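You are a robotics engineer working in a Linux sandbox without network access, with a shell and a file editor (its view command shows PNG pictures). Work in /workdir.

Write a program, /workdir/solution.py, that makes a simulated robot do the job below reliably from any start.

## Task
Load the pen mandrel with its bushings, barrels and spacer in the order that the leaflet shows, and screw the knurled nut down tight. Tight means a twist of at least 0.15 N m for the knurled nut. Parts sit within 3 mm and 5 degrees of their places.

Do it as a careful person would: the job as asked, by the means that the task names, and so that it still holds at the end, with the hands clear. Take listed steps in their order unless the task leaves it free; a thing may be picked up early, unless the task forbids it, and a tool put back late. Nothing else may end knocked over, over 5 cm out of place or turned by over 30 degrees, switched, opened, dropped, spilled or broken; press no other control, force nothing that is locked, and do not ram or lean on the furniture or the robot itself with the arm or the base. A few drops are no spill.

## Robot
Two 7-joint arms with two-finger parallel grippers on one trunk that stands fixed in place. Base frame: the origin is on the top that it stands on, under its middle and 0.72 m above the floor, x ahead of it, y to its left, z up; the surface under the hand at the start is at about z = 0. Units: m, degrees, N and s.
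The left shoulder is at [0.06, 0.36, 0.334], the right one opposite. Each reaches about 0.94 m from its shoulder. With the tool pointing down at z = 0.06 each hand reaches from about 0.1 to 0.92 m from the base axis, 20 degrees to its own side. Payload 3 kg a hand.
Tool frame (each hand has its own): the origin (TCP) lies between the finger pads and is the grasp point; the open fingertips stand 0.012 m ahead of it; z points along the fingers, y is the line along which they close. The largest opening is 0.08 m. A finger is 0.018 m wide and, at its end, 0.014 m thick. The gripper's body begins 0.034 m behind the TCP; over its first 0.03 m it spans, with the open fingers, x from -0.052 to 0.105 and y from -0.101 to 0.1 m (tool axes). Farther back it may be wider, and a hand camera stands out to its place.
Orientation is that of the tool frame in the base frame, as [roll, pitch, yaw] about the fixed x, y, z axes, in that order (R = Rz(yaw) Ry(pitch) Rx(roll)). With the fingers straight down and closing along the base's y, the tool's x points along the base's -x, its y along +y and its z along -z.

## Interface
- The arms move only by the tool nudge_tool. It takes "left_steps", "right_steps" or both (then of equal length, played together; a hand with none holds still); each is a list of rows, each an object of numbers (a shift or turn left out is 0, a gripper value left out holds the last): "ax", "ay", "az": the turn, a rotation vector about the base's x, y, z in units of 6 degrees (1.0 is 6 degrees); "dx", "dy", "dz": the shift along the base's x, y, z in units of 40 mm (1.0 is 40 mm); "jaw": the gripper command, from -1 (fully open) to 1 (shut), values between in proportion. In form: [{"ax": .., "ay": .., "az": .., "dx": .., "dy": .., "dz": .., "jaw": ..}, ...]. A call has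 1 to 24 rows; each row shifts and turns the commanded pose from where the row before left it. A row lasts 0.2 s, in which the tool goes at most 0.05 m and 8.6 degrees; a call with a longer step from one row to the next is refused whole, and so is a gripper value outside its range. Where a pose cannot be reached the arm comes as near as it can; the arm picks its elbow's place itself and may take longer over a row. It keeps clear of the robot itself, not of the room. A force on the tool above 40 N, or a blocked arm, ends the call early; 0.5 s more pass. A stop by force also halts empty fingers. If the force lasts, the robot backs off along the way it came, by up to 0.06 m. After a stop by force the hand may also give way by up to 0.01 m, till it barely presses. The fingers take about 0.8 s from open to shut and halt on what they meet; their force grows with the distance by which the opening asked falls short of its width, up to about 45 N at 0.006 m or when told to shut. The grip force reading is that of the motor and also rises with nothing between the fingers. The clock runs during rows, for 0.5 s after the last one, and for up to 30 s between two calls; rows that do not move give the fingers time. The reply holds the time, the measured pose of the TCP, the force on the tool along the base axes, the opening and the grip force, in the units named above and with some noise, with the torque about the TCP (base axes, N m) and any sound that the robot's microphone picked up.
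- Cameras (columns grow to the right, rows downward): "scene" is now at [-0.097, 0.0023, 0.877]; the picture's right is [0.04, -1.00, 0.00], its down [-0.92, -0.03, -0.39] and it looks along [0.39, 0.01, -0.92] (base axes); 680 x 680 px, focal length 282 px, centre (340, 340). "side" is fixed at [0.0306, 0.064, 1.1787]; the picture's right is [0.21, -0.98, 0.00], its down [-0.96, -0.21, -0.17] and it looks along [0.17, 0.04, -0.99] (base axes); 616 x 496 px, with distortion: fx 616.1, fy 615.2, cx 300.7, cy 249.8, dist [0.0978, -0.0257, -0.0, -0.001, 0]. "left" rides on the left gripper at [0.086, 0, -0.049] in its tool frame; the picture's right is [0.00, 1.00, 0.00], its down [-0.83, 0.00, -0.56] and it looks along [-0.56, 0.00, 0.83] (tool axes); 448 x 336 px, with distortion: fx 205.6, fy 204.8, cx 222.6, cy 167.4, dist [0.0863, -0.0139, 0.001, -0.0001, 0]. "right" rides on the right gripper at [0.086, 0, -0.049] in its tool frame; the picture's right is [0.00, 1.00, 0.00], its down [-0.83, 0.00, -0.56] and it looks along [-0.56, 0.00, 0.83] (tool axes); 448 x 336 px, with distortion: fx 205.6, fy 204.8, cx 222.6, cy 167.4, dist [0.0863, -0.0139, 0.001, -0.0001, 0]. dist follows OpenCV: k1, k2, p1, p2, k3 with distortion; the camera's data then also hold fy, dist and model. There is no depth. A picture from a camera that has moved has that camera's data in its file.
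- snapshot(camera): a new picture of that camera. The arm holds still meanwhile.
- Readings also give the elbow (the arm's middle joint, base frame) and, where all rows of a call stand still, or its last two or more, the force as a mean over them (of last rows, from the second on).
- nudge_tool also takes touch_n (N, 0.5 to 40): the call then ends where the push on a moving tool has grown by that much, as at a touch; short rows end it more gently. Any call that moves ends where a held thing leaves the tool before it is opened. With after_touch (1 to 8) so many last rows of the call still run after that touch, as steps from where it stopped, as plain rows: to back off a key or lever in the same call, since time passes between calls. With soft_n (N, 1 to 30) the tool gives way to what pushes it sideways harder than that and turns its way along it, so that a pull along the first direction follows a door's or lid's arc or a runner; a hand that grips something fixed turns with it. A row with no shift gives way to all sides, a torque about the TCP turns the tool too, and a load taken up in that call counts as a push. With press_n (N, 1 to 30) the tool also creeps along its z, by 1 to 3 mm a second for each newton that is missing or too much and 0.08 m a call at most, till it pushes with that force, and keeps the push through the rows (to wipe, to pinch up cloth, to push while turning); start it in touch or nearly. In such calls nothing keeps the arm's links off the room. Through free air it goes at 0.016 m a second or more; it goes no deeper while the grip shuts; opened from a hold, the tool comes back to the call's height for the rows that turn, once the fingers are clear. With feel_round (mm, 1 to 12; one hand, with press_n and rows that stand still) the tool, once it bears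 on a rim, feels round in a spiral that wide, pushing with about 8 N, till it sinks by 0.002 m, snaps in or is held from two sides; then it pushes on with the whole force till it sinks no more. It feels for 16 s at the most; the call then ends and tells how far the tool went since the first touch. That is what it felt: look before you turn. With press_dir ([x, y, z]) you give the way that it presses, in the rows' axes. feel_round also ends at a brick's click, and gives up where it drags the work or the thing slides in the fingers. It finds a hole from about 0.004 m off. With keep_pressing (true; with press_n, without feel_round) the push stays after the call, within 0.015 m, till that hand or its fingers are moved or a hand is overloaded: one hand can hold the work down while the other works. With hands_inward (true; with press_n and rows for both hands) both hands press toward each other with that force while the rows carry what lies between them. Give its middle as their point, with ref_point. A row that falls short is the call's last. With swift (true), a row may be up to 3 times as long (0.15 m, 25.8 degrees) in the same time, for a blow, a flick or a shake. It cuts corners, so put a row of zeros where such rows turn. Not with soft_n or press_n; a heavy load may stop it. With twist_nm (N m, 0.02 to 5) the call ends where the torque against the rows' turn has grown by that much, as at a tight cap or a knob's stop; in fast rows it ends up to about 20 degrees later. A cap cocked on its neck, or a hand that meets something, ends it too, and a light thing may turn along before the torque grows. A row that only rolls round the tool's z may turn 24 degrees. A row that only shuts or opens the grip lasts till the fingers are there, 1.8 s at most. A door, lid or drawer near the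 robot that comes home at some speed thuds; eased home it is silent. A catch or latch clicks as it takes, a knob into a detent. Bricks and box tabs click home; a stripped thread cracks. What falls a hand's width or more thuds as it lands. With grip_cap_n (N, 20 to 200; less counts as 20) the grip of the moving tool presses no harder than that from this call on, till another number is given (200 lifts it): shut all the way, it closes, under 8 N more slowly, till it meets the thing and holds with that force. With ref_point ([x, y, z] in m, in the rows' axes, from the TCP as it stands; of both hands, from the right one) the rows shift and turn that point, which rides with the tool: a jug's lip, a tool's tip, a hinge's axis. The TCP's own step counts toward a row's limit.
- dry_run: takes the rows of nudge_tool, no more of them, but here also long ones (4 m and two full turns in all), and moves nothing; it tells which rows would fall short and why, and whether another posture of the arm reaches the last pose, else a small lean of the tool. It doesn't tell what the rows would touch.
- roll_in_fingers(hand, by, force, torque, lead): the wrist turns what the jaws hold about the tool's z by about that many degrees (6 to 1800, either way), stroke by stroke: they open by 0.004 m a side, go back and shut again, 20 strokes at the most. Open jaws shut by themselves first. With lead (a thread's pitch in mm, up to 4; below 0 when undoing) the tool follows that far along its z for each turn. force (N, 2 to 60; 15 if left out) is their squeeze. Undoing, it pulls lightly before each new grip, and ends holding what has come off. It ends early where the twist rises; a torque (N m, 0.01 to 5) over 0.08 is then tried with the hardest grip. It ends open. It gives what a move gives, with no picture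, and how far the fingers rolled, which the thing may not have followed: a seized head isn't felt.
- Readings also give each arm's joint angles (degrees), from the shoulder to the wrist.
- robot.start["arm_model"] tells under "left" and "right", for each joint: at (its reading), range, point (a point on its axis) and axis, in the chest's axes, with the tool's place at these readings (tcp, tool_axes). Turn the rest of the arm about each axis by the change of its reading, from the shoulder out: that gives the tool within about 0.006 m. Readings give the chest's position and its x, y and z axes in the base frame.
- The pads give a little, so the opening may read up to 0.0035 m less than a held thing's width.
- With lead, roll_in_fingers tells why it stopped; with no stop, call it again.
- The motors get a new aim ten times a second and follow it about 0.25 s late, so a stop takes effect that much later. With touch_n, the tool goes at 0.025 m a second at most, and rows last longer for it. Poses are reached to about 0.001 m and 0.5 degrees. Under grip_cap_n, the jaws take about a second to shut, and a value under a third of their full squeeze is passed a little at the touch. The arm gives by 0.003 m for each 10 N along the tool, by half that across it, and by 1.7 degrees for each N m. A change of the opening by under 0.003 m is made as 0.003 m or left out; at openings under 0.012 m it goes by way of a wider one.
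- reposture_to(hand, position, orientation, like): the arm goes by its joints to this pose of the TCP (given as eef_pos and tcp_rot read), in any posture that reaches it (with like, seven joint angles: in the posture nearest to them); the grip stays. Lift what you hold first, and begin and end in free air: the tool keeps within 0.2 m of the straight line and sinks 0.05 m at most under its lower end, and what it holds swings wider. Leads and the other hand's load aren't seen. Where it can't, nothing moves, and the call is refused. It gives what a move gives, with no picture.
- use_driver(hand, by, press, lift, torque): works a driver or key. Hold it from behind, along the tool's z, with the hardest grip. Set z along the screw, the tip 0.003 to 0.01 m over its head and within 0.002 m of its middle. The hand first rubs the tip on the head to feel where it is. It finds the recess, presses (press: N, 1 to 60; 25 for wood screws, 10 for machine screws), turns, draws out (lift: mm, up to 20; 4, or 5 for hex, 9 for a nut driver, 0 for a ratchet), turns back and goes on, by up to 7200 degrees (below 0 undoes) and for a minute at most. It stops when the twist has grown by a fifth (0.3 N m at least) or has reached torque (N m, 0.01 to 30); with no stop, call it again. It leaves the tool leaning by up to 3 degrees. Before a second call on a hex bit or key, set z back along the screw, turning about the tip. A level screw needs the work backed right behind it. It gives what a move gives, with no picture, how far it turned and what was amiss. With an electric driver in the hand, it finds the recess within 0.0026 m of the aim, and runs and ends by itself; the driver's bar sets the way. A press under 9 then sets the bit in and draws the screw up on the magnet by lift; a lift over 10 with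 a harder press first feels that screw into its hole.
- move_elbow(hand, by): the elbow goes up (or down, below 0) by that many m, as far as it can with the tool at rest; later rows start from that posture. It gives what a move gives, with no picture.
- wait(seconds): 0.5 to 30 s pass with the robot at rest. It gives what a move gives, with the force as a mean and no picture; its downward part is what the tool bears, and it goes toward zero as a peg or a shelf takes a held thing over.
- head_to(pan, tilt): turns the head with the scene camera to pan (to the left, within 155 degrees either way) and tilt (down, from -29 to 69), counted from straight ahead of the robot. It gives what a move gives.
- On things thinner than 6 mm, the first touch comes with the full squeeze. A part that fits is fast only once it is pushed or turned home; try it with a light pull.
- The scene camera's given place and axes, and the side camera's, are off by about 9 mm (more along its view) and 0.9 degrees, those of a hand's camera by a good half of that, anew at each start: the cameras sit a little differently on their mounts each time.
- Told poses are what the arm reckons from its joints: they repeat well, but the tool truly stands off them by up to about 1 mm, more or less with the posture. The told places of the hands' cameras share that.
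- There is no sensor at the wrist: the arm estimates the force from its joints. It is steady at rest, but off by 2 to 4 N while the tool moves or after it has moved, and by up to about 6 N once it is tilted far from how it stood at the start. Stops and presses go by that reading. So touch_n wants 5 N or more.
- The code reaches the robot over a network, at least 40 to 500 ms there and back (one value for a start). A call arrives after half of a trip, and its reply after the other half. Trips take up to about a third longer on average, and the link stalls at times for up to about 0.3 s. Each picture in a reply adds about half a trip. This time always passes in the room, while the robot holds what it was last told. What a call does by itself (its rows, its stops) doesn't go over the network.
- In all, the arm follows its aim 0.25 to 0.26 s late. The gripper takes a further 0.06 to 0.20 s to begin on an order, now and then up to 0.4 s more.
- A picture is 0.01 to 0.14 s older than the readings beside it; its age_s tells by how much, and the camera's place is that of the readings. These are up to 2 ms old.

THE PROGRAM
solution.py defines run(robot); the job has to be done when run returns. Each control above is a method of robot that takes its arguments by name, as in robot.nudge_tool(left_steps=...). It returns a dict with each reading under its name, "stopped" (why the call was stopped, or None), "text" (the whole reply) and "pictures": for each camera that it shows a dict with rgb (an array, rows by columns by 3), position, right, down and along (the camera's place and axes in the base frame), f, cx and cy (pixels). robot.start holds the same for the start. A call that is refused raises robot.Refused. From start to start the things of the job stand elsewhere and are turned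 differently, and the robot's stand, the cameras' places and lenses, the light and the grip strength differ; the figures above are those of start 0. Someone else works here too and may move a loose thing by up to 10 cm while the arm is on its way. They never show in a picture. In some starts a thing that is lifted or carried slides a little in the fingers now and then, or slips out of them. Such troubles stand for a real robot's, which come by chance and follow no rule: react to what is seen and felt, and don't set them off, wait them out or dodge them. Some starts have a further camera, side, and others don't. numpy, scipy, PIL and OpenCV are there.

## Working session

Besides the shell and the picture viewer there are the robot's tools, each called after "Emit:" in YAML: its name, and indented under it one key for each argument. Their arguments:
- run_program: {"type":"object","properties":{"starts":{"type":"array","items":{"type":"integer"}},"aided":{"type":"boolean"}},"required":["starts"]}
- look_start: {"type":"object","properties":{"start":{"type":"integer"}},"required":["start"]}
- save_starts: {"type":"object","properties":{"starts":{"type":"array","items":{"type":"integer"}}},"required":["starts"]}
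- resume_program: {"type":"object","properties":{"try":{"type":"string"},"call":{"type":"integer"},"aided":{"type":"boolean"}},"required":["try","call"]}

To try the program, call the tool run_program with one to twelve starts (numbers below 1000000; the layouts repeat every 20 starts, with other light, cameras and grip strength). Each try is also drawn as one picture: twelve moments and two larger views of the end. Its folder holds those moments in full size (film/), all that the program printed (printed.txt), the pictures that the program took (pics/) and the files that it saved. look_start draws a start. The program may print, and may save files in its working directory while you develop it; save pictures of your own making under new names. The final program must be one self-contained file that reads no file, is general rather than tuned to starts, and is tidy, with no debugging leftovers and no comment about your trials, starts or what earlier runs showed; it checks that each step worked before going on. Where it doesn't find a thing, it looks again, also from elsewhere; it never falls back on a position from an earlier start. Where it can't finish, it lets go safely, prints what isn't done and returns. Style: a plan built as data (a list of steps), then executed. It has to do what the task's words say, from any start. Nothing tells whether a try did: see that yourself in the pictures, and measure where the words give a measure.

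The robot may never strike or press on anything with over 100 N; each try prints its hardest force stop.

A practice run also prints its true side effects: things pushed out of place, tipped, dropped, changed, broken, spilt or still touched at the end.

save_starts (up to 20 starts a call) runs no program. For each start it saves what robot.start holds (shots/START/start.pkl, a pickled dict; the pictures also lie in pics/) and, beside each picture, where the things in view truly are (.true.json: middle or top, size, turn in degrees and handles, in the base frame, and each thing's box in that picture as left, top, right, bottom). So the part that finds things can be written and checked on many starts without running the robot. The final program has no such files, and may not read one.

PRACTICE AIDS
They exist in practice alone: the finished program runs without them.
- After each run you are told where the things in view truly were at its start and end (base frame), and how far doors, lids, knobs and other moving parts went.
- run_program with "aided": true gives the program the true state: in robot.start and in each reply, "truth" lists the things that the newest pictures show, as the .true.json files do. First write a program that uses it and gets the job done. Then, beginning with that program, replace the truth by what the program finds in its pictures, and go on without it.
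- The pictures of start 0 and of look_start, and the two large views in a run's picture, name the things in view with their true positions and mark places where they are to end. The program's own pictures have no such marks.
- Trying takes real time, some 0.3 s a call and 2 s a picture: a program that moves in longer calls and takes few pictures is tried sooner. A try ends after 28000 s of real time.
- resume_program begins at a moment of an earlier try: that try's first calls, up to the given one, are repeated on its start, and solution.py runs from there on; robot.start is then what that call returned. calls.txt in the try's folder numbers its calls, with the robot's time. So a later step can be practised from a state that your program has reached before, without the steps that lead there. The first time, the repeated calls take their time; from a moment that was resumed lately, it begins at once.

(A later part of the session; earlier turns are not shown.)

```bash
cd /workdir; wc -l src/*.py; cat dev/mk.sh; cat dev/ed.py; cat src/00_head.py src/10_geom.py src/20_view.py
```

```text
   58 src/00_head.py
  277 src/10_geom.py
  111 src/20_view.py
   47 src/25_scene.py
   82 src/27_calib.py
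  216 src/30_parts.py
  187 src/40_arm.py
  151 src/45_grasps.py
  613 src/50_job.py
 1742 total
#!/bin/bash
cd /workdir; cat src/*.py "$@" > solution.py && python -c "import solution" && python -m pyflakes solution.py 2>/dev/null | head
def sub(f,a,b):
    f={'h':'src/00_head.py','g':'src/10_geom.py','v':'src/20_view.py','s':'src/25_scene.py','c':'src/27_calib.py','p':'src/30_parts.py','a':'src/40_arm.py','r':'src/45_grasps.py','j':'src/50_job.py'}.get(f,f)
    f='/workdir/'+f; s=open(f).read(); assert s.count(a)==1,(f,s.count(a),a); open(f,'w').write(s.replace(a,b))
def cut(f,a,z,b):
    """replace from the start of a up to (not including) z"""
    f={'h':'src/00_head.py','g':'src/10_geom.py','v':'src/20_view.py','s':'src/25_scene.py','c':'src/27_calib.py','p':'src/30_parts.py','a':'src/40_arm.py','r':'src/45_grasps.py','j':'src/50_job.py'}.get(f,f)
    f='/workdir/'+f; s=open(f).read(); assert s.count(a)==1,(f,s.count(a),a); i=s.index(a); j=s.index(z,i+1) if z else len(s); open(f,'w').write(s[:i]+b+s[j:])
"""Load the pen mandrel in the leaflet's order and screw the knurled nut down tight.

Lengths are in metres and angles in degrees. A pose is [x, y, z, yaw, tilt]: the place of the
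TCP, the heading in which the hand's camera looks, and the lean of the tool about the line along which the
fingers close (0 is straight down, above 0 the camera's side rises).
"""

from collections import Counter
from contextlib import suppress
from dataclasses import dataclass, replace
from functools import cache

import cv2
import numpy as np
from scipy.ndimage import gaussian_filter1d, map_coordinates, maximum_filter, uniform_filter1d
from scipy.optimize import least_squares, linear_sum_assignment
from scipy.spatial.transform import Rotation


# ------------------------------------------------------------------------------------------
# The things of the job
# ------------------------------------------------------------------------------------------

@dataclass(frozen=True)
class Kind:
    name: str
    width: float
    height: float
    square: bool
    colour: tuple               # how much lighter, redder and yellower than the bench it looks
    colour_spread: tuple
    hub: float = 0.0            # the height of a narrow hub at its lower end

    def underside(self, bore):
        """How far the part reaches below its centre when its bore points this way."""
        return (self.height * abs(bore[2]) + self.width * np.hypot(*bore[:2])) / 2


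STEEL = Kind("steel bushing", 0.013, 0.014, False, (0.15, 0.12, -0.08), (0.55, 0.07, 0.13))
WALNUT = Kind("long walnut barrel", 0.021, 0.053, True, (-0.25, 0.38, 0.05), (0.35, 0.08, 0.12))
BRASS = Kind("brass bushing", 0.016, 0.012, False, (0.1, 0.30, 0.48), (0.6, 0.10, 0.26))
MAPLE = Kind("short maple barrel", 0.021, 0.041, True, (0.5, 0.24, 0.05), (0.35, 0.07, 0.12))
SPACER = Kind("spacer", 0.017, 0.012, False, (-0.5, 0.13, -0.11), (0.45, 0.07, 0.11))
NUT = Kind("knurled nut", 0.024, 0.014, False, (0.15, 0.32, 0.55), (0.6, 0.10, 0.30), 0.004)
KINDS = (STEEL, WALNUT, BRASS, MAPLE, SPACER, NUT)
BORE, HUB_WIDTH = 0.007, 0.014

FOOT = np.array([0.078, 0.112, 0.020])      # the mandrel's wooden foot
COLLAR_TOP = 0.034
ROD_TOP = 0.188
PITCH = 0.001
LEAFLET_WIDTH, LEAFLET_LENGTH, LEAFLET_LEAN, LEAFLET_DEPTH = 0.42, 0.297, 27.0, 0.193

UP = np.array([0.0, 0.0, 1.0])
FINGERTIP = 0.012                           # how far the fingertips stand ahead of the TCP
FINGER_ROOM = 0.013                         # how much wider than a part the fingers open
TRAVEL_HEIGHT = 0.255                       # the longest part clears the rod at this height


# ------------------------------------------------------------------------------------------
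# Geometry: poses, the arms' chains and what they must keep clear of
# ------------------------------------------------------------------------------------------

def turn(axis, degrees):
    """Rotation matrices about one axis, for any array of angles."""
    angle = np.radians(np.asarray(degrees, float))[..., None, None]
    cross = np.cross(np.eye(3), axis)
    return np.eye(3) + np.sin(angle) * cross + (1 - np.cos(angle)) * (cross @ cross)


def tool_axes(pose):
    return turn(UP, pose[..., 3]) @ turn([0, 1, 0], 180 + pose[..., 4])


def heading(degrees):
    return turn(UP, degrees)[..., 0]


def wrap(degrees, period=360):
    return (degrees + period / 2) % period - period / 2


def hover_over(pose, slant=0.0, lean=(0.0, 0.0)):
    """The pose drawn back to the travel height, on a slant that is this share of the tool's tilt and
    that leans besides by so much in x and y for each metre of rise."""
    along = tool_axes(pose * [1, 1, 1, 1, slant])[..., 2]
    hover = np.array(pose, float)
    hover[..., :3] += (along / along[..., 2:] + [*lean, 0]) * np.maximum(TRAVEL_HEIGHT - pose[..., 2:3], 0)
    return hover


def hovers_over(pose):
    """The hover poses from which a hand may come down to a pose, the plainest first."""
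    return ([hover_over(pose, slant) for slant in (0.5, 0, 1)]
            + [hover_over(pose, 0.5, lean) for lean in ((0.2, 0), (0, 0.2), (0, -0.2))])


def between(start, goal, fractions, pivot=None):
    """Poses from start to goal: on a straight line, or swung round the pivot, but not out towards the wall."""
    start, goal = np.broadcast_arrays(start, goal)
    poses = start + np.multiply.outer(fractions, goal - start)
    if pivot is not None:
        ends = [np.log((p[..., :2] - pivot[:2]) @ [1, 1j]) for p in (start, goal)]
        arm = np.exp(ends[0] + np.multiply.outer(fractions, ends[1] - ends[0]))
        poses[..., 0] = np.minimum(pivot[0] + arm.real, np.maximum(np.maximum(start, goal)[..., 0], 0.38))
        poses[..., 1] = pivot[1] + arm.imag
    return poses


def box(centre, size, axes=np.eye(3), radius=0.0):
    """An obstacle: a box, grown all round by the radius."""
    return np.array(centre, float), axes, np.array(size) / 2, radius


def ball(centre, radius):
    return box(centre, np.zeros(3), radius=radius)


def capsule(a, b, radius):
    a, b = np.array(a, float), np.array(b, float)
    axes = Rotation.align_vectors([b - a], [UP])[0].as_matrix()
    return box((a + b) / 2, [0, 0, np.linalg.norm(b - a)], axes, radius)


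def grown(obstacles, by):
    return [(centre, axes, half, radius + by) for centre, axes, half, radius in obstacles]


def distance(points, obstacles):
    """Distance from each point to the nearest obstacle, below 0 inside one."""
    points = np.asarray(points)
    nearest = np.full(points.shape[:-1], np.inf)
    for centre, axes, half, radius in obstacles:
        out = np.abs((points - centre) @ axes) - half
        gap = np.linalg.norm(np.maximum(out, 0), axis=-1) + np.minimum(out.max(-1), 0)
        nearest = np.minimum(nearest, gap - radius)
    return nearest


def gripper_spheres(opening, mirror):
    """Spheres [x, y, z, radius] in the tool frame that cover a hand; the fingers' six come first."""
    fingers = [[0, side * (opening / 2 + out), z, radius] for side in (1, -1)
               for out, z, radius in ((0.007, 0.003, 0.010), (0.012, -0.012, 0.012), (0.016, -0.027, 0.013))]
    body = ([[0, y, -0.055, 0.023] for y in np.linspace(-0.082, 0.082, 11)]
            + [[0, y, -0.087, 0.031] for y in np.linspace(-0.074, 0.074, 7)])
    back = [[-0.037, y, z, 0.018] for y in (-0.009, 0.009) for z in (-0.059, -0.078)]
    camera = [[0.092, 0, -0.066, 0.020], [0.062, 0, -0.088, 0.014], [0.038, 0, -0.100, 0.015]]
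    wrist = [[0, -0.058 * mirror, -0.125, 0.036], [0, 0.070 * mirror, -0.112, 0.022], [0, 0, -0.130, 0.046],
             [0, 0, -0.165, 0.048], [0, 0, -0.207, 0.052], [0, 0, -0.250, 0.052]]
    return np.array(fingers + body + back + camera + wrist)


def clearance(centres, radii, obstacles):
    """The least gap between an arm's spheres and the obstacles or, fingers aside, the bench."""
    return np.minimum((distance(centres, obstacles) - radii).min(-1), (centres[..., 2] - radii)[..., 6:].min(-1))


class Chain:
    """One arm's kinematics, for many postures at once."""

    def __init__(self, model, chest):
        self.at, self.limits = np.array(model["at"]), np.array(model["range"])
        self.points = np.array(model["point"]) + chest
        self.axes = np.array(model["axis"]) / np.linalg.norm(model["axis"], axis=1)[:, None]
        self.tcp = np.array(model["tcp"]) + chest
        self.tool = Rotation.from_matrix(np.array(model["tool_axes"]).T).as_matrix()
        self.shoulder = self.points[0]
        self.mirror = np.sign(self.shoulder[1])     # the arms are mirror images of each other

    def forward(self, joints):
        """The TCP, the tool's axes, and each joint's point and axis."""
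        rotation = np.broadcast_to(np.eye(3), joints.shape[:-1] + (3, 3))
        shift, points, axes = np.zeros(3), [], []
        for i, (point, axis) in enumerate(zip(self.points, self.axes)):
            points.append(rotation @ point + shift)
            axes.append(rotation @ axis)
            rotation = rotation @ turn(axis, joints[..., i] - self.at[i])
            shift = points[-1] - rotation @ point
        return rotation @ self.tcp + shift, rotation @ self.tool, np.stack(points, -2), np.stack(axes, -2)

    def spare(self, joints, axes=None):
        """The degrees that a posture has to spare at the joints' ends and in the elbow's swing."""
        axes = self.forward(joints)[3] if axes is None else axes
        room = np.minimum(joints - self.limits[:, 0], self.limits[:, 1] - joints).min(-1)
        return np.minimum(room, ELBOW_SWING - np.degrees(np.arcsin(np.abs(axes[..., 3, 2]))))

    def track(self, joints, poses, swivel=0.0):
        """The postures along paths of poses, with the least joint motion as the arm picks them, and
        the degrees that each has to spare. A swivel, in degrees of joint motion
        for each pose, takes the elbow round the line from shoulder to wrist meanwhile."""
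        joints = np.broadcast_to(joints, poses.shape[1:-1] + (7,))
        drift = np.zeros(joints.shape) + [-1, 0, 1, 0, 0, 0, 0]
        postures, spare = [], []
        for pose, wanted in zip(poses, tool_axes(poses)):
            for correction in range(3):
                tcp, tool, points, axes = self.forward(joints)
                error = np.concatenate([pose[..., :3] - tcp, np.cross(tool, wanted, axis=-2).sum(-1) / 2], -1)
                rates = np.concatenate([np.cross(axes, tcp[..., None, :] - points), axes], -1)
                gram = np.swapaxes(rates, -1, -2) @ rates + 1e-4 * np.eye(6)
                joints = joints + np.degrees(rates @ np.linalg.solve(gram, error[..., None]))[..., 0]
                if correction == 0 and np.any(swivel):
                    idle = np.linalg.svd(rates)[0][..., 6]
                    drift = idle * np.where(np.sum(idle * drift, -1) < 0, -1, 1)[..., None]
                    joints = joints + drift * np.asarray(swivel)[..., None]
            spare.append(np.where(np.linalg.norm(error, axis=-1) < 0.003, self.spare(joints, axes), -90))
            postures.append(joints)
        return np.array(postures), np.array(spare)

    def spheres(self, joints, opening):
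        """Centres and radii of spheres that cover the arm from the fingers up to the upper arm."""
        tcp, tool, points, axes = self.forward(joints)
        hand = gripper_spheres(opening, self.mirror)
        upper, elbow, wrist = points[..., 2, :], points[..., 3, :], points[..., 5, :]
        elbow_axis, wrist_axis, forearm = axes[..., 3, :], -self.mirror * axes[..., 5, :], axes[..., 4, :]
        forearm = forearm * np.sign(np.sum(forearm * (elbow - wrist), -1))[..., None]
        flange = tcp - 0.2 * tool[..., 2]
        links = [((wrist + flange) / 2, 0.054), (wrist, 0.055),
                 (wrist + 0.04 * wrist_axis, 0.055), (wrist + 0.08 * wrist_axis, 0.052),
                 (wrist + 0.08 * forearm + 0.08 * wrist_axis, 0.04),
                 (wrist + 0.15 * forearm + 0.06 * wrist_axis, 0.045),
                 (wrist + 0.23 * forearm, 0.06), (wrist + 0.31 * forearm, 0.06),
                 (elbow + 0.05 * elbow_axis, 0.062), (elbow - 0.05 * elbow_axis, 0.062),
                 (0.25 * self.shoulder + 0.75 * upper, 0.062), (0.55 * self.shoulder + 0.45 * upper, 0.062)]
        centres = np.concatenate([tcp[..., None, :] + hand[:, :3] @ np.swapaxes(tool, -1, -2),
                                  np.stack([centre for centre, _ in links], -2)], -2)
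        return centres, np.r_[hand[:, 3], [radius + 0.006 for _, radius in links]]

    def stand(self):
        """The arm's foot and column."""
        foot = self.shoulder * [1, 1, 0]
        return [capsule(foot - 0.05 * UP, foot + 0.01 * UP, 0.073), capsule(foot, foot + 0.24 * UP, 0.060),
                box(foot + [-0.058, 0, 0.009], [0.186, 0.175, 0.018]),
                capsule(foot + [-0.06, 0, 0.05], foot + [0, 0, 0.07], 0.07)]

    def keep_out(self):
        """The zone round the foot and the column that the robot keeps its hands out of."""
        foot = self.shoulder * [1, 1, 0]
        return [capsule(foot + 0.03 * UP, foot + 0.167 * UP, 0.101), capsule(foot + [-0.07, 0, 0.04], foot + 0.07 * UP, 0.106),
                capsule(foot + [-0.02, -0.04, 0], foot + [-0.02, 0.04, 0], 0.085)]

    def body(self, joints):
        """The arm above its column as obstacles, with the berth that the robot gives its moving links."""
        across = self.forward(joints)[3][1]
        centres, radii = self.spheres(joints, 0.08)
        return ([capsule(self.shoulder - 0.086 * across, self.shoulder + 0.086 * across, 0.066)]
                + [capsule(self.shoulder + side * across, self.shoulder - 0.15 * UP, 0.070) for side in (0.035, -0.035)]
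                + [ball(centre, radius + 0.06) for centre, radius in zip(centres[:-1], radii) if radius > 0.039]
                + [ball(centres[-1], radii[-1] + 0.01), ball(centres[:6].mean(0) + 0.06 * UP, 0.16)])


LEAST_CLEARANCE, JOINT_MARGIN = 0.003, 2.0
ELBOW_SWING = 32        # with its elbow swung out farther, an arm does not keep to the planned posture
UPRIGHT_ARM = 6         # with its upper arm this near the upright, an arm can't be told how to swivel
CAMERA_POST = [capsule([0, 0, -0.05], [0, 0, 0.05], 0.059), box([-0.028, 0, 0.108], [0.20, 0.066, 0.036]),
               capsule([0.015, 0, 0.11], [-0.16, 0, 0.85], 0.025), capsule([-0.02, 0, 0.25], [-0.16, 0, 0.85], 0.045)]
BENCH = box([0.27, 0, 0], [0.76, 0.84, 0])
WALL_AND_SHELF = [box([0.87, 0, 0.5], [0.4, 3, 2]), box([0.70, 0, 0.615], [0.38, 3, 0.09]),
                  box([0.70, 0, 0.52], [0.24, 3, 0.12])]


@dataclass
class Reach:
    """A way to bring a hand to a pose: across to the hover pose, into a posture, then down."""
    choice: int
    pose: np.ndarray
    hover: np.ndarray
    posture: np.ndarray
    clearance: float
    merit: float
    detour: bool = False

    def above(self, pose, rise):
        """A pose drawn back, parallel to this reach's way down, till it has risen by so much."""
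        return pose + (self.hover - self.pose) * rise / (self.hover[2] - self.pose[2])


def ways_down(poses, hand, obstacles):
    """For each pose, the hover pose from which a hand comes down to it most freely, and its clearance on that way."""
    spread = hand[:, :3] @ np.swapaxes(tool_axes(poses), -1, -2)
    at_end = clearance(poses[:, None, :3] + spread, hand[:, 3], obstacles)
    hovers, room = poses.copy(), np.full(len(poses), LEAST_CLEARANCE - 0.001)
    for trials in hovers_over(poses):
        gap = np.where(room < 0.015, at_end, 0)
        for level in between(trials, poses, np.linspace(0, 1, 13)[:-1]):
            better = gap > room + 0.001
            gap[better] = np.minimum(gap[better], clearance(level[better, None, :3] + spread[better], hand[:, 3], obstacles))
        better = gap > room + 0.001
        hovers[better], room[better] = trials[better], gap[better]
    return hovers, room


def find_reaches(chain, joints, start, poses, hovers, room, merits, opening, obstacles):
    """The ways in which an arm can get to one of these poses untouched, best first."""
    way_down, room = between(hovers, poses, np.linspace(0, 1, 13)), room.copy()
    order = np.argsort(-(merits + worth(room)))
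    order = order[room[order] > LEAST_CLEARANCE]
    reaches, fractions = [], np.linspace(0, 1, 19)[1:]
    fading = np.clip(1.5 - 3 * fractions, 0, 1)     # what is lacking at the start is excused for a while
    for batch in np.array_split(order, 1 + len(order) // 32):
        if len(batch) == 0 or (reaches and reaches[0].merit > merits[batch[0]] + worth(room[batch[0]])):
            break
        across, spare = chain.track(joints, between(start, hovers[batch], fractions, chain.shoulder))
        spare = spare + np.outer(fading, max(JOINT_MARGIN + 2 - chain.spare(joints), 0))
        gap = clearance(*chain.spheres(across[1::2], opening), obstacles)
        gap = (gap + np.outer(fading[1::2], max(0.01 - clearance(*chain.spheres(joints, opening), obstacles), 0))).min(0)
        usable = (spare.min(0) > JOINT_MARGIN) & (gap > LEAST_CLEARANCE)
        room[batch] = np.minimum(room[batch], gap)
        if not usable.any():
            continue
        batch, arrival = batch[usable], across[-1][usable]
        swivelled, spare = chain.track(arrival, np.tile(hovers[batch], (8, 2, 1, 1)), np.array([[-12.0], [12.0]]))
        swivelled, spare = swivelled[1::2], np.minimum.accumulate(spare)[1::2]
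        postures = np.concatenate([arrival[None], swivelled.reshape(8, -1, 7)])
        spare[np.abs(swivelled[..., 1]) < UPRIGHT_ARM] = 0
        spare = np.concatenate([np.full((1, len(batch)), 90), spare.reshape(8, -1)])
        down, spare_down = chain.track(postures, np.repeat(way_down[:, None, batch], 9, 1))
        spare = np.minimum(spare, spare_down.min(0))
        gap = clearance(*chain.spheres(down[[0, 3, 6, 8, 10, 11, 12]], opening), obstacles).min(0)
        gap = np.minimum(gap, room[batch])
        merit = (merits[batch] + worth(gap) + 0.3 * np.minimum(spare, 10) - 3
                 - 0.01 * np.abs(postures - arrival).max(-1) - (postures[..., 2] / 35) ** 2
                 - (np.ptp(down[..., 4], axis=0) / 25) ** 2)
        merit[(spare < JOINT_MARGIN) | (gap < LEAST_CLEARANCE)] = -np.inf
        for column, (row, index) in enumerate(zip(merit.argmax(0), batch)):
            if np.isfinite(merit[row, column]):
                reaches.append(Reach(index, poses[index], hovers[index], postures[row, column],
                                     gap[row, column], merit[row, column]))
        reaches.sort(key=lambda reach: -reach.merit)
    return reaches


def worth(gap):
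    """What a clearance counts for in a reach's merit: much while it is small, nothing more once ample."""
    return np.interp(gap, [0, 0.010, 0.020, 0.035], [-40, -10, -3, 0])



# ------------------------------------------------------------------------------------------
# Pictures
# ------------------------------------------------------------------------------------------

FINGER_BOXES = [(0.006, 0.0, [0.020, 0.014, 0.022]), (0.012, -0.014, [0.022, 0.019, 0.016]),
                (0.016, -0.035, [0.024, 0.026, 0.030])]     # how far out, how far along, size


def camera_axes(picture):
    return Rotation.from_matrix(np.array([picture["right"], picture["down"], picture["along"]]).T).as_matrix()


class View:
    """A picture and its camera. A hand's camera is placed by the hand's reading and its mount."""

    def __init__(self, picture, arm=None):
        self.rgb = picture["rgb"].astype(np.float32)
        red, green, blue = np.moveaxis(np.log(self.rgb + 8), -1, 0)
        self.light, self.redness, self.yellowness = (red + green + blue) / 3, red - green, green - blue
        self.size = np.array(self.rgb.shape[1::-1])
        self.focal = np.array([picture["f"], picture.get("fy", picture["f"])])
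        self.middle = np.array([picture["cx"], picture["cy"]])
        self.distortion = np.array(picture.get("dist", np.zeros(5)), float)
        self.place, self.axes = np.array(picture["position"], float), camera_axes(picture)
        self.fingers = []
        if arm:
            self.tcp, self.tool, self.opening = arm.position, self.axes @ arm.camera_axes.T, arm.opening
            self.fingers = [box(self.tcp + self.tool @ [0, side * (self.opening / 2 + out), z], size, self.tool)
                            for side in (1, -1) for out, z, size in FINGER_BOXES]
            self.told = self.tcp + self.tool @ arm.camera_place, self.axes
            self.remount(arm.mount)

    def remount(self, mount):
        """Shift and turn the camera from its told place, in its own axes."""
        place, axes = self.told
        self.place, self.axes = place + axes @ mount[:3], axes @ Rotation.from_rotvec(mount[3:]).as_matrix()
        return self

    def project(self, points):
        local = np.reshape(points - self.place, (-1, 3)) @ self.axes
        x, y = local.T[:2] / np.maximum(local[:, 2], 1e-3)
        k1, k2, p1, p2, k3 = self.distortion
        r2 = np.minimum(x * x + y * y, 3.0)
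        gain = 1 + r2 * (k1 + r2 * (k2 + r2 * k3)) + 2 * (p2 * x + p1 * y)
        pixels = np.stack([x * gain + r2 * p2, y * gain + r2 * p1], -1) * self.focal + self.middle
        return pixels.reshape(np.shape(points)[:-1] + (2,))

    def shows(self, pixels, margin=2):
        return ((pixels > margin) & (pixels < self.size - 1 - margin)).all(-1)

    def sees(self, points):
        """Which points lie in the picture and are not hidden by the camera's own fingers."""
        return self.shows(self.project(points)) & ~hidden(self.place, points, self.fingers)

    def study(self, obstacles, bench=None):
        """Work out the layers in which parts are sought: the colours against the bench's, and where
        the picture is clear of the fingers and of these obstacles."""
        pixels = np.stack(np.meshgrid(*[np.arange(1.5, length, 4) for length in self.size]), -1)
        flat = cv2.undistortPoints((pixels.reshape(-1, 1, 2) - self.middle) / self.focal, np.eye(3), self.distortion)
        rays = np.dstack([flat.reshape(pixels.shape), np.ones(pixels.shape[:2])]) @ self.axes.T
        ground = self.place + rays * (self.place[2] - 0.003) / np.maximum(-rays[..., 2:], 0.1)
        clear = ~hidden(self.place, ground, self.fingers + grown(obstacles, 0.003))
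        colours = np.dstack([self.light, self.redness, self.yellowness])
        on_bench = colours[2::4, 2::4][clear & (distance(ground, [BENCH]) < 0.01)]
        self.bench = np.median(on_bench, axis=0) if bench is None or (obstacles and len(on_bench) > 1000) else bench
        clear = cv2.resize(clear.astype(np.float32), self.size, interpolation=cv2.INTER_LINEAR)
        self.layers = np.dstack([cv2.GaussianBlur(colours - self.bench, (0, 0), 0.5), np.float32(clear > 0.7)])
        return self


def hidden(eye, points, obstacles):
    """Which points have an obstacle between them and the eye."""
    rays = np.reshape(points - eye, (-1, 3))
    blocked = np.zeros(len(rays), bool)
    for obstacle in obstacles:
        centre, axes, half, radius = obstacle
        origin, local = (eye - centre) @ axes, rays @ axes + 1e-12
        sides = np.copysign(half + radius, local)
        enter, leave = np.maximum(((-sides - origin) / local).max(1), 0), np.minimum(((sides - origin) / local).min(1), 1)
        near = np.flatnonzero((enter < leave) & ~blocked)
        inside = eye + rays[near] * np.linspace(enter[near], leave[near], 7)[1:-1, :, None]
        blocked[near] = distance(inside, [obstacle]).min(0) < 1e-6
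    return blocked.reshape(np.shape(points)[:-1])


def sample(image, pixels):
    """The image's values at an array of pixels [column, row]; outside the image they are 0."""
    flat = np.reshape(pixels, (-1, 2))
    sheet = np.zeros((len(flat) // 512 + 1, 512, 2), np.float32)
    sheet.reshape(-1, 2)[:len(flat)] = flat
    values = cv2.remap(image, sheet, None, cv2.INTER_LINEAR).reshape((-1,) + image.shape[2:])
    return values[:len(flat)].reshape(np.shape(pixels)[:-1] + image.shape[2:])


def grid(centre, half, step, z=0.0):
    """Points of a level rectangle, with x along the first axis and y along the second."""
    along, across = [np.arange(-round(extent / step), round(extent / step) + 1) * step for extent in np.broadcast_to(half, 2)]
    return np.stack(np.broadcast_arrays(centre[0] + along[:, None], centre[1] + across, z), -1)


def search(score, start, steps, counts, rounds=3):
    """The best-scoring values on a grid round the start, then on ever finer grids round the best."""
    best, steps = np.array(start, float), np.array(steps, float)
    for _ in range(rounds):
        axes = [value + step * np.arange(-count, count + 1) for value, step, count in zip(best, steps, counts)]
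        trials = np.stack(np.meshgrid(*axes), -1).reshape(-1, len(best))
        scores = np.concatenate([score(batch) for batch in np.array_split(trials, 1 + len(trials) // 500)])
        best, steps, counts = trials[scores.argmax()], steps / 2.5, np.minimum(counts, 2)
    return best, scores.max()
```

```bash
cd /workdir; cat src/25_scene.py src/27_calib.py src/30_parts.py
```

```text
def frame(width, length, inset, count=12):
    """Points round a rectangle about the origin, that far inside its edges."""
    along = np.linspace(-0.45, 0.45, count)
    return np.concatenate([np.c_[0 * along + side * (width / 2 - inset), along * length] for side in (1, -1)]
                          + [np.c_[along * width, 0 * along + side * (length / 2 - inset)] for side in (1, -1)])


def standing_out(view, image, inside, outside):
    """How much higher the image is at the inside points than at the outside ones."""
    inner, outer = view.project(inside), view.project(outside)
    step = sample(image, inner) - sample(image, outer)
    return np.mean(step * view.shows(inner) * view.shows(outer), -1)


def placed(points, places):
    """Points of a thing's own frame in the base frame, for each place [x, y, yaw] of the thing."""
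    return points @ np.swapaxes(turn(UP, places[..., 2]), -1, -2) + places[..., None, :] * [1, 1, 0]


def find_foot(view, start=(0.27, 0.0, 0.0), steps=(0.01, 0.01, 15), counts=(22, 45, 6)):
    """The rough place [x, y, yaw] of the mandrel's foot, a wooden slab on the green bench."""
    bench = grid(start, 0.18, 0.01)
    bench = np.median(sample(view.redness, view.project(bench[view.sees(bench)])))
    wood = cv2.GaussianBlur(np.clip((view.redness - bench) / 0.4, 0, 1), (0, 0), 1)
    rings = [np.pad(frame(*FOOT[:2], inset * steps[0], 6), ((0, 0), (0, 1)), constant_values=FOOT[2]) for inset in (1.2, -1.4)]
    place, score = search(lambda places: standing_out(view, wood, *[placed(ring, places) for ring in rings]),
                          start, steps, counts, 4)
    return place if score > 0.5 else None


def find_leaflet(views, start=(0.47, 0.0, 0.0), steps=(0.012, 0.015, 4), counts=(10, 32, 7)):
    """The place [x, y, yaw] of the lower edge of the leaflet, a white card that leans back."""
    slope = turn([0, 1, 0], LEAFLET_LEAN)
    rings = [(frame(LEAFLET_LENGTH, LEAFLET_WIDTH, inset) + [LEAFLET_LENGTH / 2, 0]) @ slope.T[[2, 1]]
             for inset in (0.006, -0.006)]
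    whites = [cv2.GaussianBlur(np.log(cv2.morphologyEx(view.rgb.min(2), cv2.MORPH_CLOSE, np.ones((5, 5))) + 8), (0, 0), 1)
              for view in views]
    place, score = search(lambda places: sum(standing_out(view, white, *[placed(ring, places) for ring in rings])
                                             for view, white in zip(views, whites)), start, steps, counts)
    return place if score > 0.25 else None


def leaflet_obstacle(place):
    axes = turn(UP, place[2]) @ turn([0, 1, 0], LEAFLET_LEAN)
    return box(place * [1, 1, 0] + axes @ [0.06, 0, LEAFLET_LENGTH / 2], [0.12, LEAFLET_WIDTH, LEAFLET_LENGTH], axes, 0.004)


# ------------------------------------------------------------------------------------------
# Calibration: where a hand's camera sits, from its finger pads and the mandrel's foot
# ------------------------------------------------------------------------------------------

PAD_FRONT, PAD_TOP = 0.0088, -0.0062                # a pad's faces, in the tool frame
PAD_FRONT_WIDTH, PAD_TOP_WIDTH = 0.0095, 0.0080


def pad_edges(view):
    """The edges between the dark pads and the light fingers, as pairs of end points."""
    front, top = view.opening / 2 + PAD_FRONT_WIDTH, view.opening / 2 + PAD_TOP_WIDTH
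    edges = np.array([[[PAD_FRONT, front, 0.006], [PAD_FRONT, front, -0.004]],
                      [[0.006, top, PAD_TOP], [-0.006, top, PAD_TOP]]])
    return view.tcp + np.concatenate([edges[:, ::-1], edges * [1, -1, 1]]) @ view.tool.T


def foot_edges(place):
    """The upper edges of the foot, as pairs of end points."""
    corners = placed(np.array([[1, 1, 2], [-1, 1, 2], [-1, -1, 2], [1, -1, 2]]) * FOOT / 2, place)
    following = np.roll(corners, -1, 0)
    return np.stack([0.92 * corners + 0.08 * following, 0.08 * corners + 0.92 * following], 1)


def along_edges(view, edges):
    """Pixels along each edge, and the way to its right in the picture."""
    fractions = np.linspace(0, 1, 10)[:, None]
    pixels = view.project(edges[..., :1, :] * (1 - fractions) + edges[..., 1:, :] * fractions)
    onward = np.gradient(pixels, axis=-2)
    return pixels, onward[..., ::-1] * [-1, 1] / (np.linalg.norm(onward, axis=-1, keepdims=True) + 1e-9)


def snap(view, image, edges, reach):
    """Where the image falls most steeply across each edge: pixels, their normals and the drop there."""
    pixels, normals = along_edges(view, edges)
    offsets = np.arange(-reach, reach + 0.01, 0.1)
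    profiles = sample(image, pixels[..., None, :] + offsets[:, None] * normals[..., None, :])
    slopes = -10 * gaussian_filter1d(uniform_filter1d(profiles, 3, 1, mode="nearest"), 6, order=1, mode="nearest")
    best = offsets[slopes.argmax(-1)]
    return pixels + best[..., None] * normals, normals, slopes.max(-1) * view.shows(pixels) * (np.abs(best) < reach - 0.3)


def fit_camera(views, foot):
    """The mount of the camera that took these views, and the foot's place; None if they don't fit."""
    def pads_stand_out(shifts):
        total = 0
        for view in views:
            pixels, normals = along_edges(view, pad_edges(view) - (shifts @ view.axes.T)[:, None, None])
            sides = [sample(-view.light, pixels + step * normals) for step in (-8, -2.5, 2.5)]
            total = total + np.minimum(np.minimum(sides[0], sides[1]) - sides[2], 0.8).mean((1, 2))
        return total

    def misses(values):
        result = [values[3:6] * 60]
        for view, (pads, sides) in zip(views, found):
            view.remount(values[:6])
            for edges, (pixels, normals, weights) in ((pad_edges(view), pads), (foot_edges(values[6:]), sides)):
                result.append((np.sum((along_edges(view, edges)[0] - pixels) * normals, -1) * weights).ravel())
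        return np.concatenate(result)

    for view in views:
        view.remount(np.zeros(6))
    mount = np.r_[search(pads_stand_out, np.zeros(3), [0.002] * 3, [8] * 3)[0], 0, 0, 0]
    places = [find_foot(view.remount(mount), foot, [0.005, 0.005, 6], [12, 12, 3]) for view in views]
    if sum(place is not None for place in places) < 3:
        return None
    views, places = zip(*[(view, place) for view, place in zip(views, places) if place is not None])
    values = np.r_[mount, np.median(places, axis=0)]
    for reach in (5, 3, 2, 2):
        found = []
        for view in views:
            view.remount(values[:6])
            edges = foot_edges(values[6:])
            outline = np.cross(edges[:, 1] - edges[:, 0], view.place - edges[:, 0])[:, 2] > 0
            *pads, pad_drop = snap(view, -view.light, pad_edges(view), reach)
            *sides, side_drop = snap(view, view.redness, edges, reach)
            found.append([(*pads, 0.4 * (pad_drop > 0.1)), (*sides, (side_drop > 0.05) & outline[:, None] & view.sees(edges).all(1)[:, None])])
        fit = least_squares(misses, values, loss="soft_l1", f_scale=0.3, x_scale=[1e-3] * 8 + [0.3])
        values = fit.x
    misfit = np.abs(fit.fun[fit.fun != 0])
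    return (values[:6], values[6:]) if len(misfit) > 120 and np.median(misfit) < 0.3 else None


# ------------------------------------------------------------------------------------------
# Finding the parts
# ------------------------------------------------------------------------------------------

@dataclass(eq=False)
class Part:
    """A loose part. Its lean is 0 when it stands, 90 when its top points along its yaw, 180 on its head."""
    kind: Kind
    centre: np.ndarray
    yaw: float = 0.0
    lean: float = 0.0
    score: float = 0.0

    @property
    def axes(self):
        return turn(UP, self.yaw) @ turn([0, 1, 0], self.lean)

    @property
    def floor(self):
        """The height of what it rests on."""
        return self.centre[2] - self.kind.underside(self.axes[:, 2])

    @property
    def obstacle(self):
        return box(self.centre, [self.kind.width, self.kind.width, self.kind.height], self.axes)


def prism_edges(width, low, high, sides):
    """A prism's lower, upper and upright edges, each as its ends and the normals of the faces that meet in it."""
    normals = heading(np.arange(sides) * 360 / sides)
    before = np.roll(normals, 1, 0)
    corners = (normals + before) * width / 2 / (1 + normals[0] @ before[0])
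    following, up = np.roll(corners, -1, 0), np.tile(UP, (sides, 1))
    return [np.stack(edge, 1) for edge in ((corners + low * UP, following + low * UP, normals, -up),
                                           (corners + high * UP, following + high * UP, normals, up),
                                           (corners + low * UP, corners + high * UP, normals, before))]


@cache
def shape_of(kind):
    """In a part's own frame: pieces of its edges [middle, extent, normal, other normal] and
    points of its skin [point, normal]."""
    half, sides = kind.height / 2, 4 if kind.square else 14
    edges = prism_edges(kind.width, kind.hub - half, half, sides)
    rims = prism_edges(BORE, -half, half, 8)[:2] + prism_edges(HUB_WIDTH, -half, half, 10)[:bool(kind.hub)]
    edges = np.concatenate(edges + [rim[:, [0, 1, 3, 3]] for rim in rims])
    pieces = []
    for a, b, *normals in edges:
        count = int(np.linalg.norm(b - a) / 0.0075) + 1
        pieces += [[a + (b - a) * (i + 0.5) / count, (b - a) / count, *normals] for i in range(count)]
    around = heading(np.arange(0, 360, 90 if kind.square else 45))
    skin = ([[out * (kind.width + BORE) / 4 + end * half * UP, end * UP] for out in around for end in (1, -1)]
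            + [[out * kind.width / 2 + along * half * UP, out] for out in around for along in (-0.4, 0.4)])
    return np.array(pieces), np.array(skin)


CONTRAST_WEIGHTS = np.float32([1, 2.5, 1.5])    # of lightness, redness and yellowness


def edge_evidence(view, centres, pieces, reach):
    """For each placing: the contrast across its edges and the tint just outside its outline, with weights."""
    points = centres[:, None] + pieces[:, :, 0]
    smooth = np.abs(np.sum(pieces[0, :, 2] * pieces[0, :, 3], -1) - 0.9) < 0.05
    one, other = np.einsum("hpk,hpnk->nhp", view.place - points, pieces[:, :, 2:]) > 0
    starts, ends = view.project(points - pieces[:, :, 1] / 2), view.project(points + pieces[:, :, 1] / 2)
    middles, lengths = (starts + ends) / 2, np.linalg.norm(ends - starts, axis=-1) + 1e-6
    outward = (ends - starts)[..., ::-1] * [-1, 1] / lengths[..., None]
    outward *= np.sign(np.sum(outward * (middles - view.project(centres)[:, None]), -1, keepdims=True))
    step = max(0.9, reach * view.focal[0] / np.linalg.norm(view.place - centres[0]))
    inner, outer, beyond = [sample(view.layers, middles + out * outward) for out in (-step, step, step + 1.5)]
    clear = inner[..., 3] * outer[..., 3]
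    contrast = np.sqrt((inner - outer)[..., :3] ** 2 @ CONTRAST_WEIGHTS ** 2)
    tint = np.sqrt(beyond[..., 1:3] ** 2 @ CONTRAST_WEIGHTS[1:] ** 2)
    return [(clear * np.log1p(contrast / 0.15), lengths * np.where(smooth, one ^ other, one | other) * (0.15 + 0.85 * clear)),
            (np.minimum(tint, 0.35), lengths * (one ^ other) * beyond[..., 3])]


def face_evidence(view, kind, centres, skin, bores):
    """For each placing: how far what faces upward is from the kind's colour, and how far a bore that
    should show fails to or one shows where none should, with weights."""
    spots = centres[:, None] + skin[:, :, 0]
    seen = sample(view.layers, view.project(spots))
    facing = np.einsum("hpk,hpk->hp", view.place - spots, skin[:, :, 1]) > 0
    weights = facing * seen[..., 3] * np.maximum(skin[:, :, 1, 2], 0)
    miss = np.sum(((seen[..., :3] - kind.colour) / kind.colour_spread) ** 2, -1)
    mouth = sample(view.layers, view.project(centres + bores * np.sign(bores[:, 2:]) * kind.height / 2))
    rim = np.r_[[[0, 0, 0]], heading(np.arange(0, 360, 45)) @ view.axes.T * (kind.width + BORE) / 4]
    middle = sample(view.layers, view.project(centres[:, None] + rim))[..., 0]
    amiss = np.where(np.abs(bores[:, 2:]) > 0.7, mouth[:, :1] - seen[..., 0] + 0.2, middle[:, 1:].min(1)[:, None] - middle[:, :1])
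    return [(np.log1p(miss / 2) - 1, weights), (np.clip(amiss, 0, 0.6), weights * mouth[:, 3:])]


def likeness(kind, centres, axes, views, reach):
    """How well parts with these centres and axes fit the views, their edges to within the reach.
    A true part scores 1 or more."""
    pieces, skin = [(shape.reshape(-1, 3) @ np.swapaxes(axes, -1, -2)).reshape((-1,) + shape.shape) for shape in shape_of(kind)]
    sums = sum(np.array([[np.sum(values * weights, 1), weights.sum(1)] for values, weights in
                         edge_evidence(view, centres, pieces, reach) + face_evidence(view, kind, centres, skin, axes[..., 2])])
               for view in views)
    contrast, tint, miscolour, wrong_bore = sums[:, 0] / (sums[:, 1] + [[5], [1], [0.5], [0.5]])
    return contrast - tint - 0.3 * miscolour - 1.2 * wrong_bore - 0.2


def best_views(views, point, count=3):
    """The views that show a point from near and from above, the best first."""
    ring = point + 0.009 * heading(np.arange(0, 360, 45))
    merits = [(view.place[2] / np.linalg.norm(view.place - point) ** 2, sample(view.layers, view.project(ring))[:, 3].mean(), view)
              for view in views if np.linalg.norm((view.place - point)[:2]) < min(0.3, 1.8 * view.place[2])]
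    return [view for merit, clear, view in sorted(merits, key=lambda m: -m[0] * m[1]) if clear > 0.7][:count]


def fit_part(part, views, span, turns=False):
    """The part moved by up to the span, and if told so turned at will, to where it fits the views best."""
    def score(reach):
        return lambda places: likeness(part.kind, np.c_[places[:, :2], np.full(len(places), part.centre[2])],
                                       turn(UP, places[:, 2]) @ turn([0, 1, 0], part.lean), views, reach)

    period = (360 if part.kind.hub else 180) if 0 < part.lean < 180 else 90 * part.kind.square
    step, yaw_step = (0.004, 12) if span > 0.01 else (0.002, 12 if part.kind.square else 22.5)
    count, yaw_count = int(np.ceil(span / step)), int(np.ceil(period / yaw_step / 2)) if turns else int(period > 0)
    place, value = search(score(0.7 * step), [*part.centre[:2], part.yaw], [step, step, yaw_step], [count, count, yaw_count], 1)
    while step > 0.0004 and value > 0.4:
        step, yaw_step = step / 2.5, yaw_step / 2.5
        place, value = search(score(max(0.7 * step, 0.0006)), place, [step, step, yaw_step], [2, 2, 2 * (period > 0)], 1)
    return replace(part, centre=np.r_[place[:2], part.centre[2]], yaw=place[2], score=value)


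def oddness(view):
    """How much each pixel differs from its surroundings."""
    window = 2 * int(0.04 * view.focal[0] / view.place[2] / 4) + 1
    small = np.uint8(np.clip(view.layers[2::4, 2::4, :3] * view.layers[2::4, 2::4, 3:] * 80 + 128, 0, 255))
    around = cv2.resize((np.float32(cv2.medianBlur(small, window)) - 128) / 80, view.size)
    return np.sqrt((view.layers[..., :3] - around) ** 2 @ CONTRAST_WEIGHTS ** 2)


def find_spots(views, points):
    """The points of a grid, 2 mm apart, at which something small stands out in the views; the clearest first."""
    total = weight = 0.0
    for view in views:
        pixels = view.project(points)
        clear = sample(view.layers, pixels)[..., 3] * (view.place[2] / np.linalg.norm(points - view.place, axis=-1)) ** 3
        total, weight = total + clear * np.minimum(sample(oddness(view), pixels), 0.8), weight + clear
    roomy = cv2.erode(np.uint8(weight > 0.01), cv2.getStructuringElement(cv2.MORPH_ELLIPSE, (9, 9)))
    total, weight = [cv2.GaussianBlur(layer, (0, 0), 1.6) for layer in (total, weight)]
    odd = cv2.GaussianBlur(total / (weight + 0.15), (0, 0), 1.2) * roomy
    peaks = (odd == maximum_filter(odd, 9)) & (odd > 0.17)
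    return points[peaks][np.argsort(-odd[peaks])]


def guesses_at(spot, floor, kinds, views):
    """Parts of each kind and in each posture that might be at a spot, fitted to the views."""
    views = best_views(views, spot)
    if not views:
        return []
    patch = grid(spot, 0.004, 0.002, spot[2])
    colour = np.median([sample(view.layers, view.project(patch)) for view in views], axis=(0, 1, 2))
    guesses = []
    for kind in kinds:
        if np.linalg.norm(((colour[:3] - kind.colour) / kind.colour_spread)[1:]) < 3.2:
            for lean in (0, 90, 180)[:2 + bool(kind.hub)]:
                rest = np.r_[spot[:2], floor + (kind.width if lean == 90 else kind.height) / 2]
                guesses.append(fit_part(Part(kind, rest, 0, lean), views, (0.028 if lean else 0.016) if kind.square else 0.006, True))
    return guesses


LEAST_SCORE, UNSEEN_SCORE, KNOWN_BONUS = 0.7, 1.1, 0.25
LEAN_BONUS = {0: 0.08, 90: -0.06, 180: 0.05}    # in doubt, a part stands


def find_parts(views, points, wanted, known):
    """The loose parts of the wanted kinds: those known before, where the views bear them out or
    don't show their places, and those newly seen at the points of a grid."""
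    ranked = []
    for part in known:
        others = grown([other.obstacle for other in known if other is not part], 0.005)
        showing = [view for view in best_views(views, part.centre) if not hidden(view.place, part.centre, others)]
        part = fit_part(part, showing, 0.004) if showing else part
        rank = part.score + LEAN_BONUS[part.lean] + KNOWN_BONUS / len(showing) ** 2 if showing else UNSEEN_SCORE
        ranked.append((rank, part))
    doubtful = [np.r_[part.centre[:2], part.floor + 0.010] for part in known if part.lean]
    for spot in doubtful + list(find_spots(views, points)):
        if not any(part.score > 1.25 and distance(spot, [part.obstacle]) < 0.002 for _, part in ranked[len(known):]):
            ranked += [(guess.score + LEAN_BONUS[guess.lean], guess)
                       for guess in guesses_at(spot, spot[2] - 0.010, set(wanted), views)]
    places = []     # for each place, the best guess of all and the best of each kind
    for rank, part in sorted(ranked, key=lambda entry: -entry[0]):
        core = part.centre + np.outer([-0.3, 0, 0.3], part.axes[:, 2]) * part.kind.height
        eyes = [] if part in known else [view.place for view in best_views(views, part.centre)]
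        taken = [guesses for leader, guesses in places if distance(core, [leader.obstacle]).min() < part.kind.width / 4]
        if taken:
            taken[0].setdefault(part.kind, (rank, part))
        elif not eyes or not all(hidden(eye, part.centre, grown([leader.obstacle for leader, _ in places], 0.005)) for eye in eyes):
            places.append((part, {part.kind: (rank, part)}))
    gains = np.array([[max(guesses.get(kind, [0])[0] - LEAST_SCORE, 0) for _, guesses in places] for kind in wanted])
    return [places[place][1][wanted[slot]][1] for slot, place in zip(*linear_sum_assignment(gains, maximize=True))
            if gains[slot, place] > 0]


def outline_on_rod(view, kind, lower_end):
    """The contrast at the fainter of the two flanks that a part would show on the rod in a view from the side."""
    across = np.cross(UP, view.place - lower_end)
    offsets = np.arange(kind.width / 2 - 0.002, kind.width / 2 * (1.42 if kind.square else 1) + 0.0021, 0.0005)
    line = lower_end + np.linspace(0.002, kind.height - 0.001, 12)[:, None] * UP
    points = line + np.multiply.outer([offsets, -offsets], across / np.linalg.norm(across))[:, :, None]
    colours = sample(view.layers, view.project(points))[..., :3]
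    contrast = np.sqrt((colours[:, 4:] - colours[:, :-4]) ** 2 @ CONTRAST_WEIGHTS ** 2)
    return np.median(contrast, axis=2).max(1).min()


def nut_height(view, rod):
    """The height of the nut's lower end on the rod, from a view close by; None if the view doesn't show it."""
    centre, score = search(lambda centres: likeness(NUT, centres, np.tile(np.eye(3), (len(centres), 1, 1)), [view], 0.0007),
                           rod + ROD_TOP * UP, [0.001] * 3, [2, 2, 9], 2)
    return centre[2] - NUT.height / 2 if score > LEAST_SCORE else None
```

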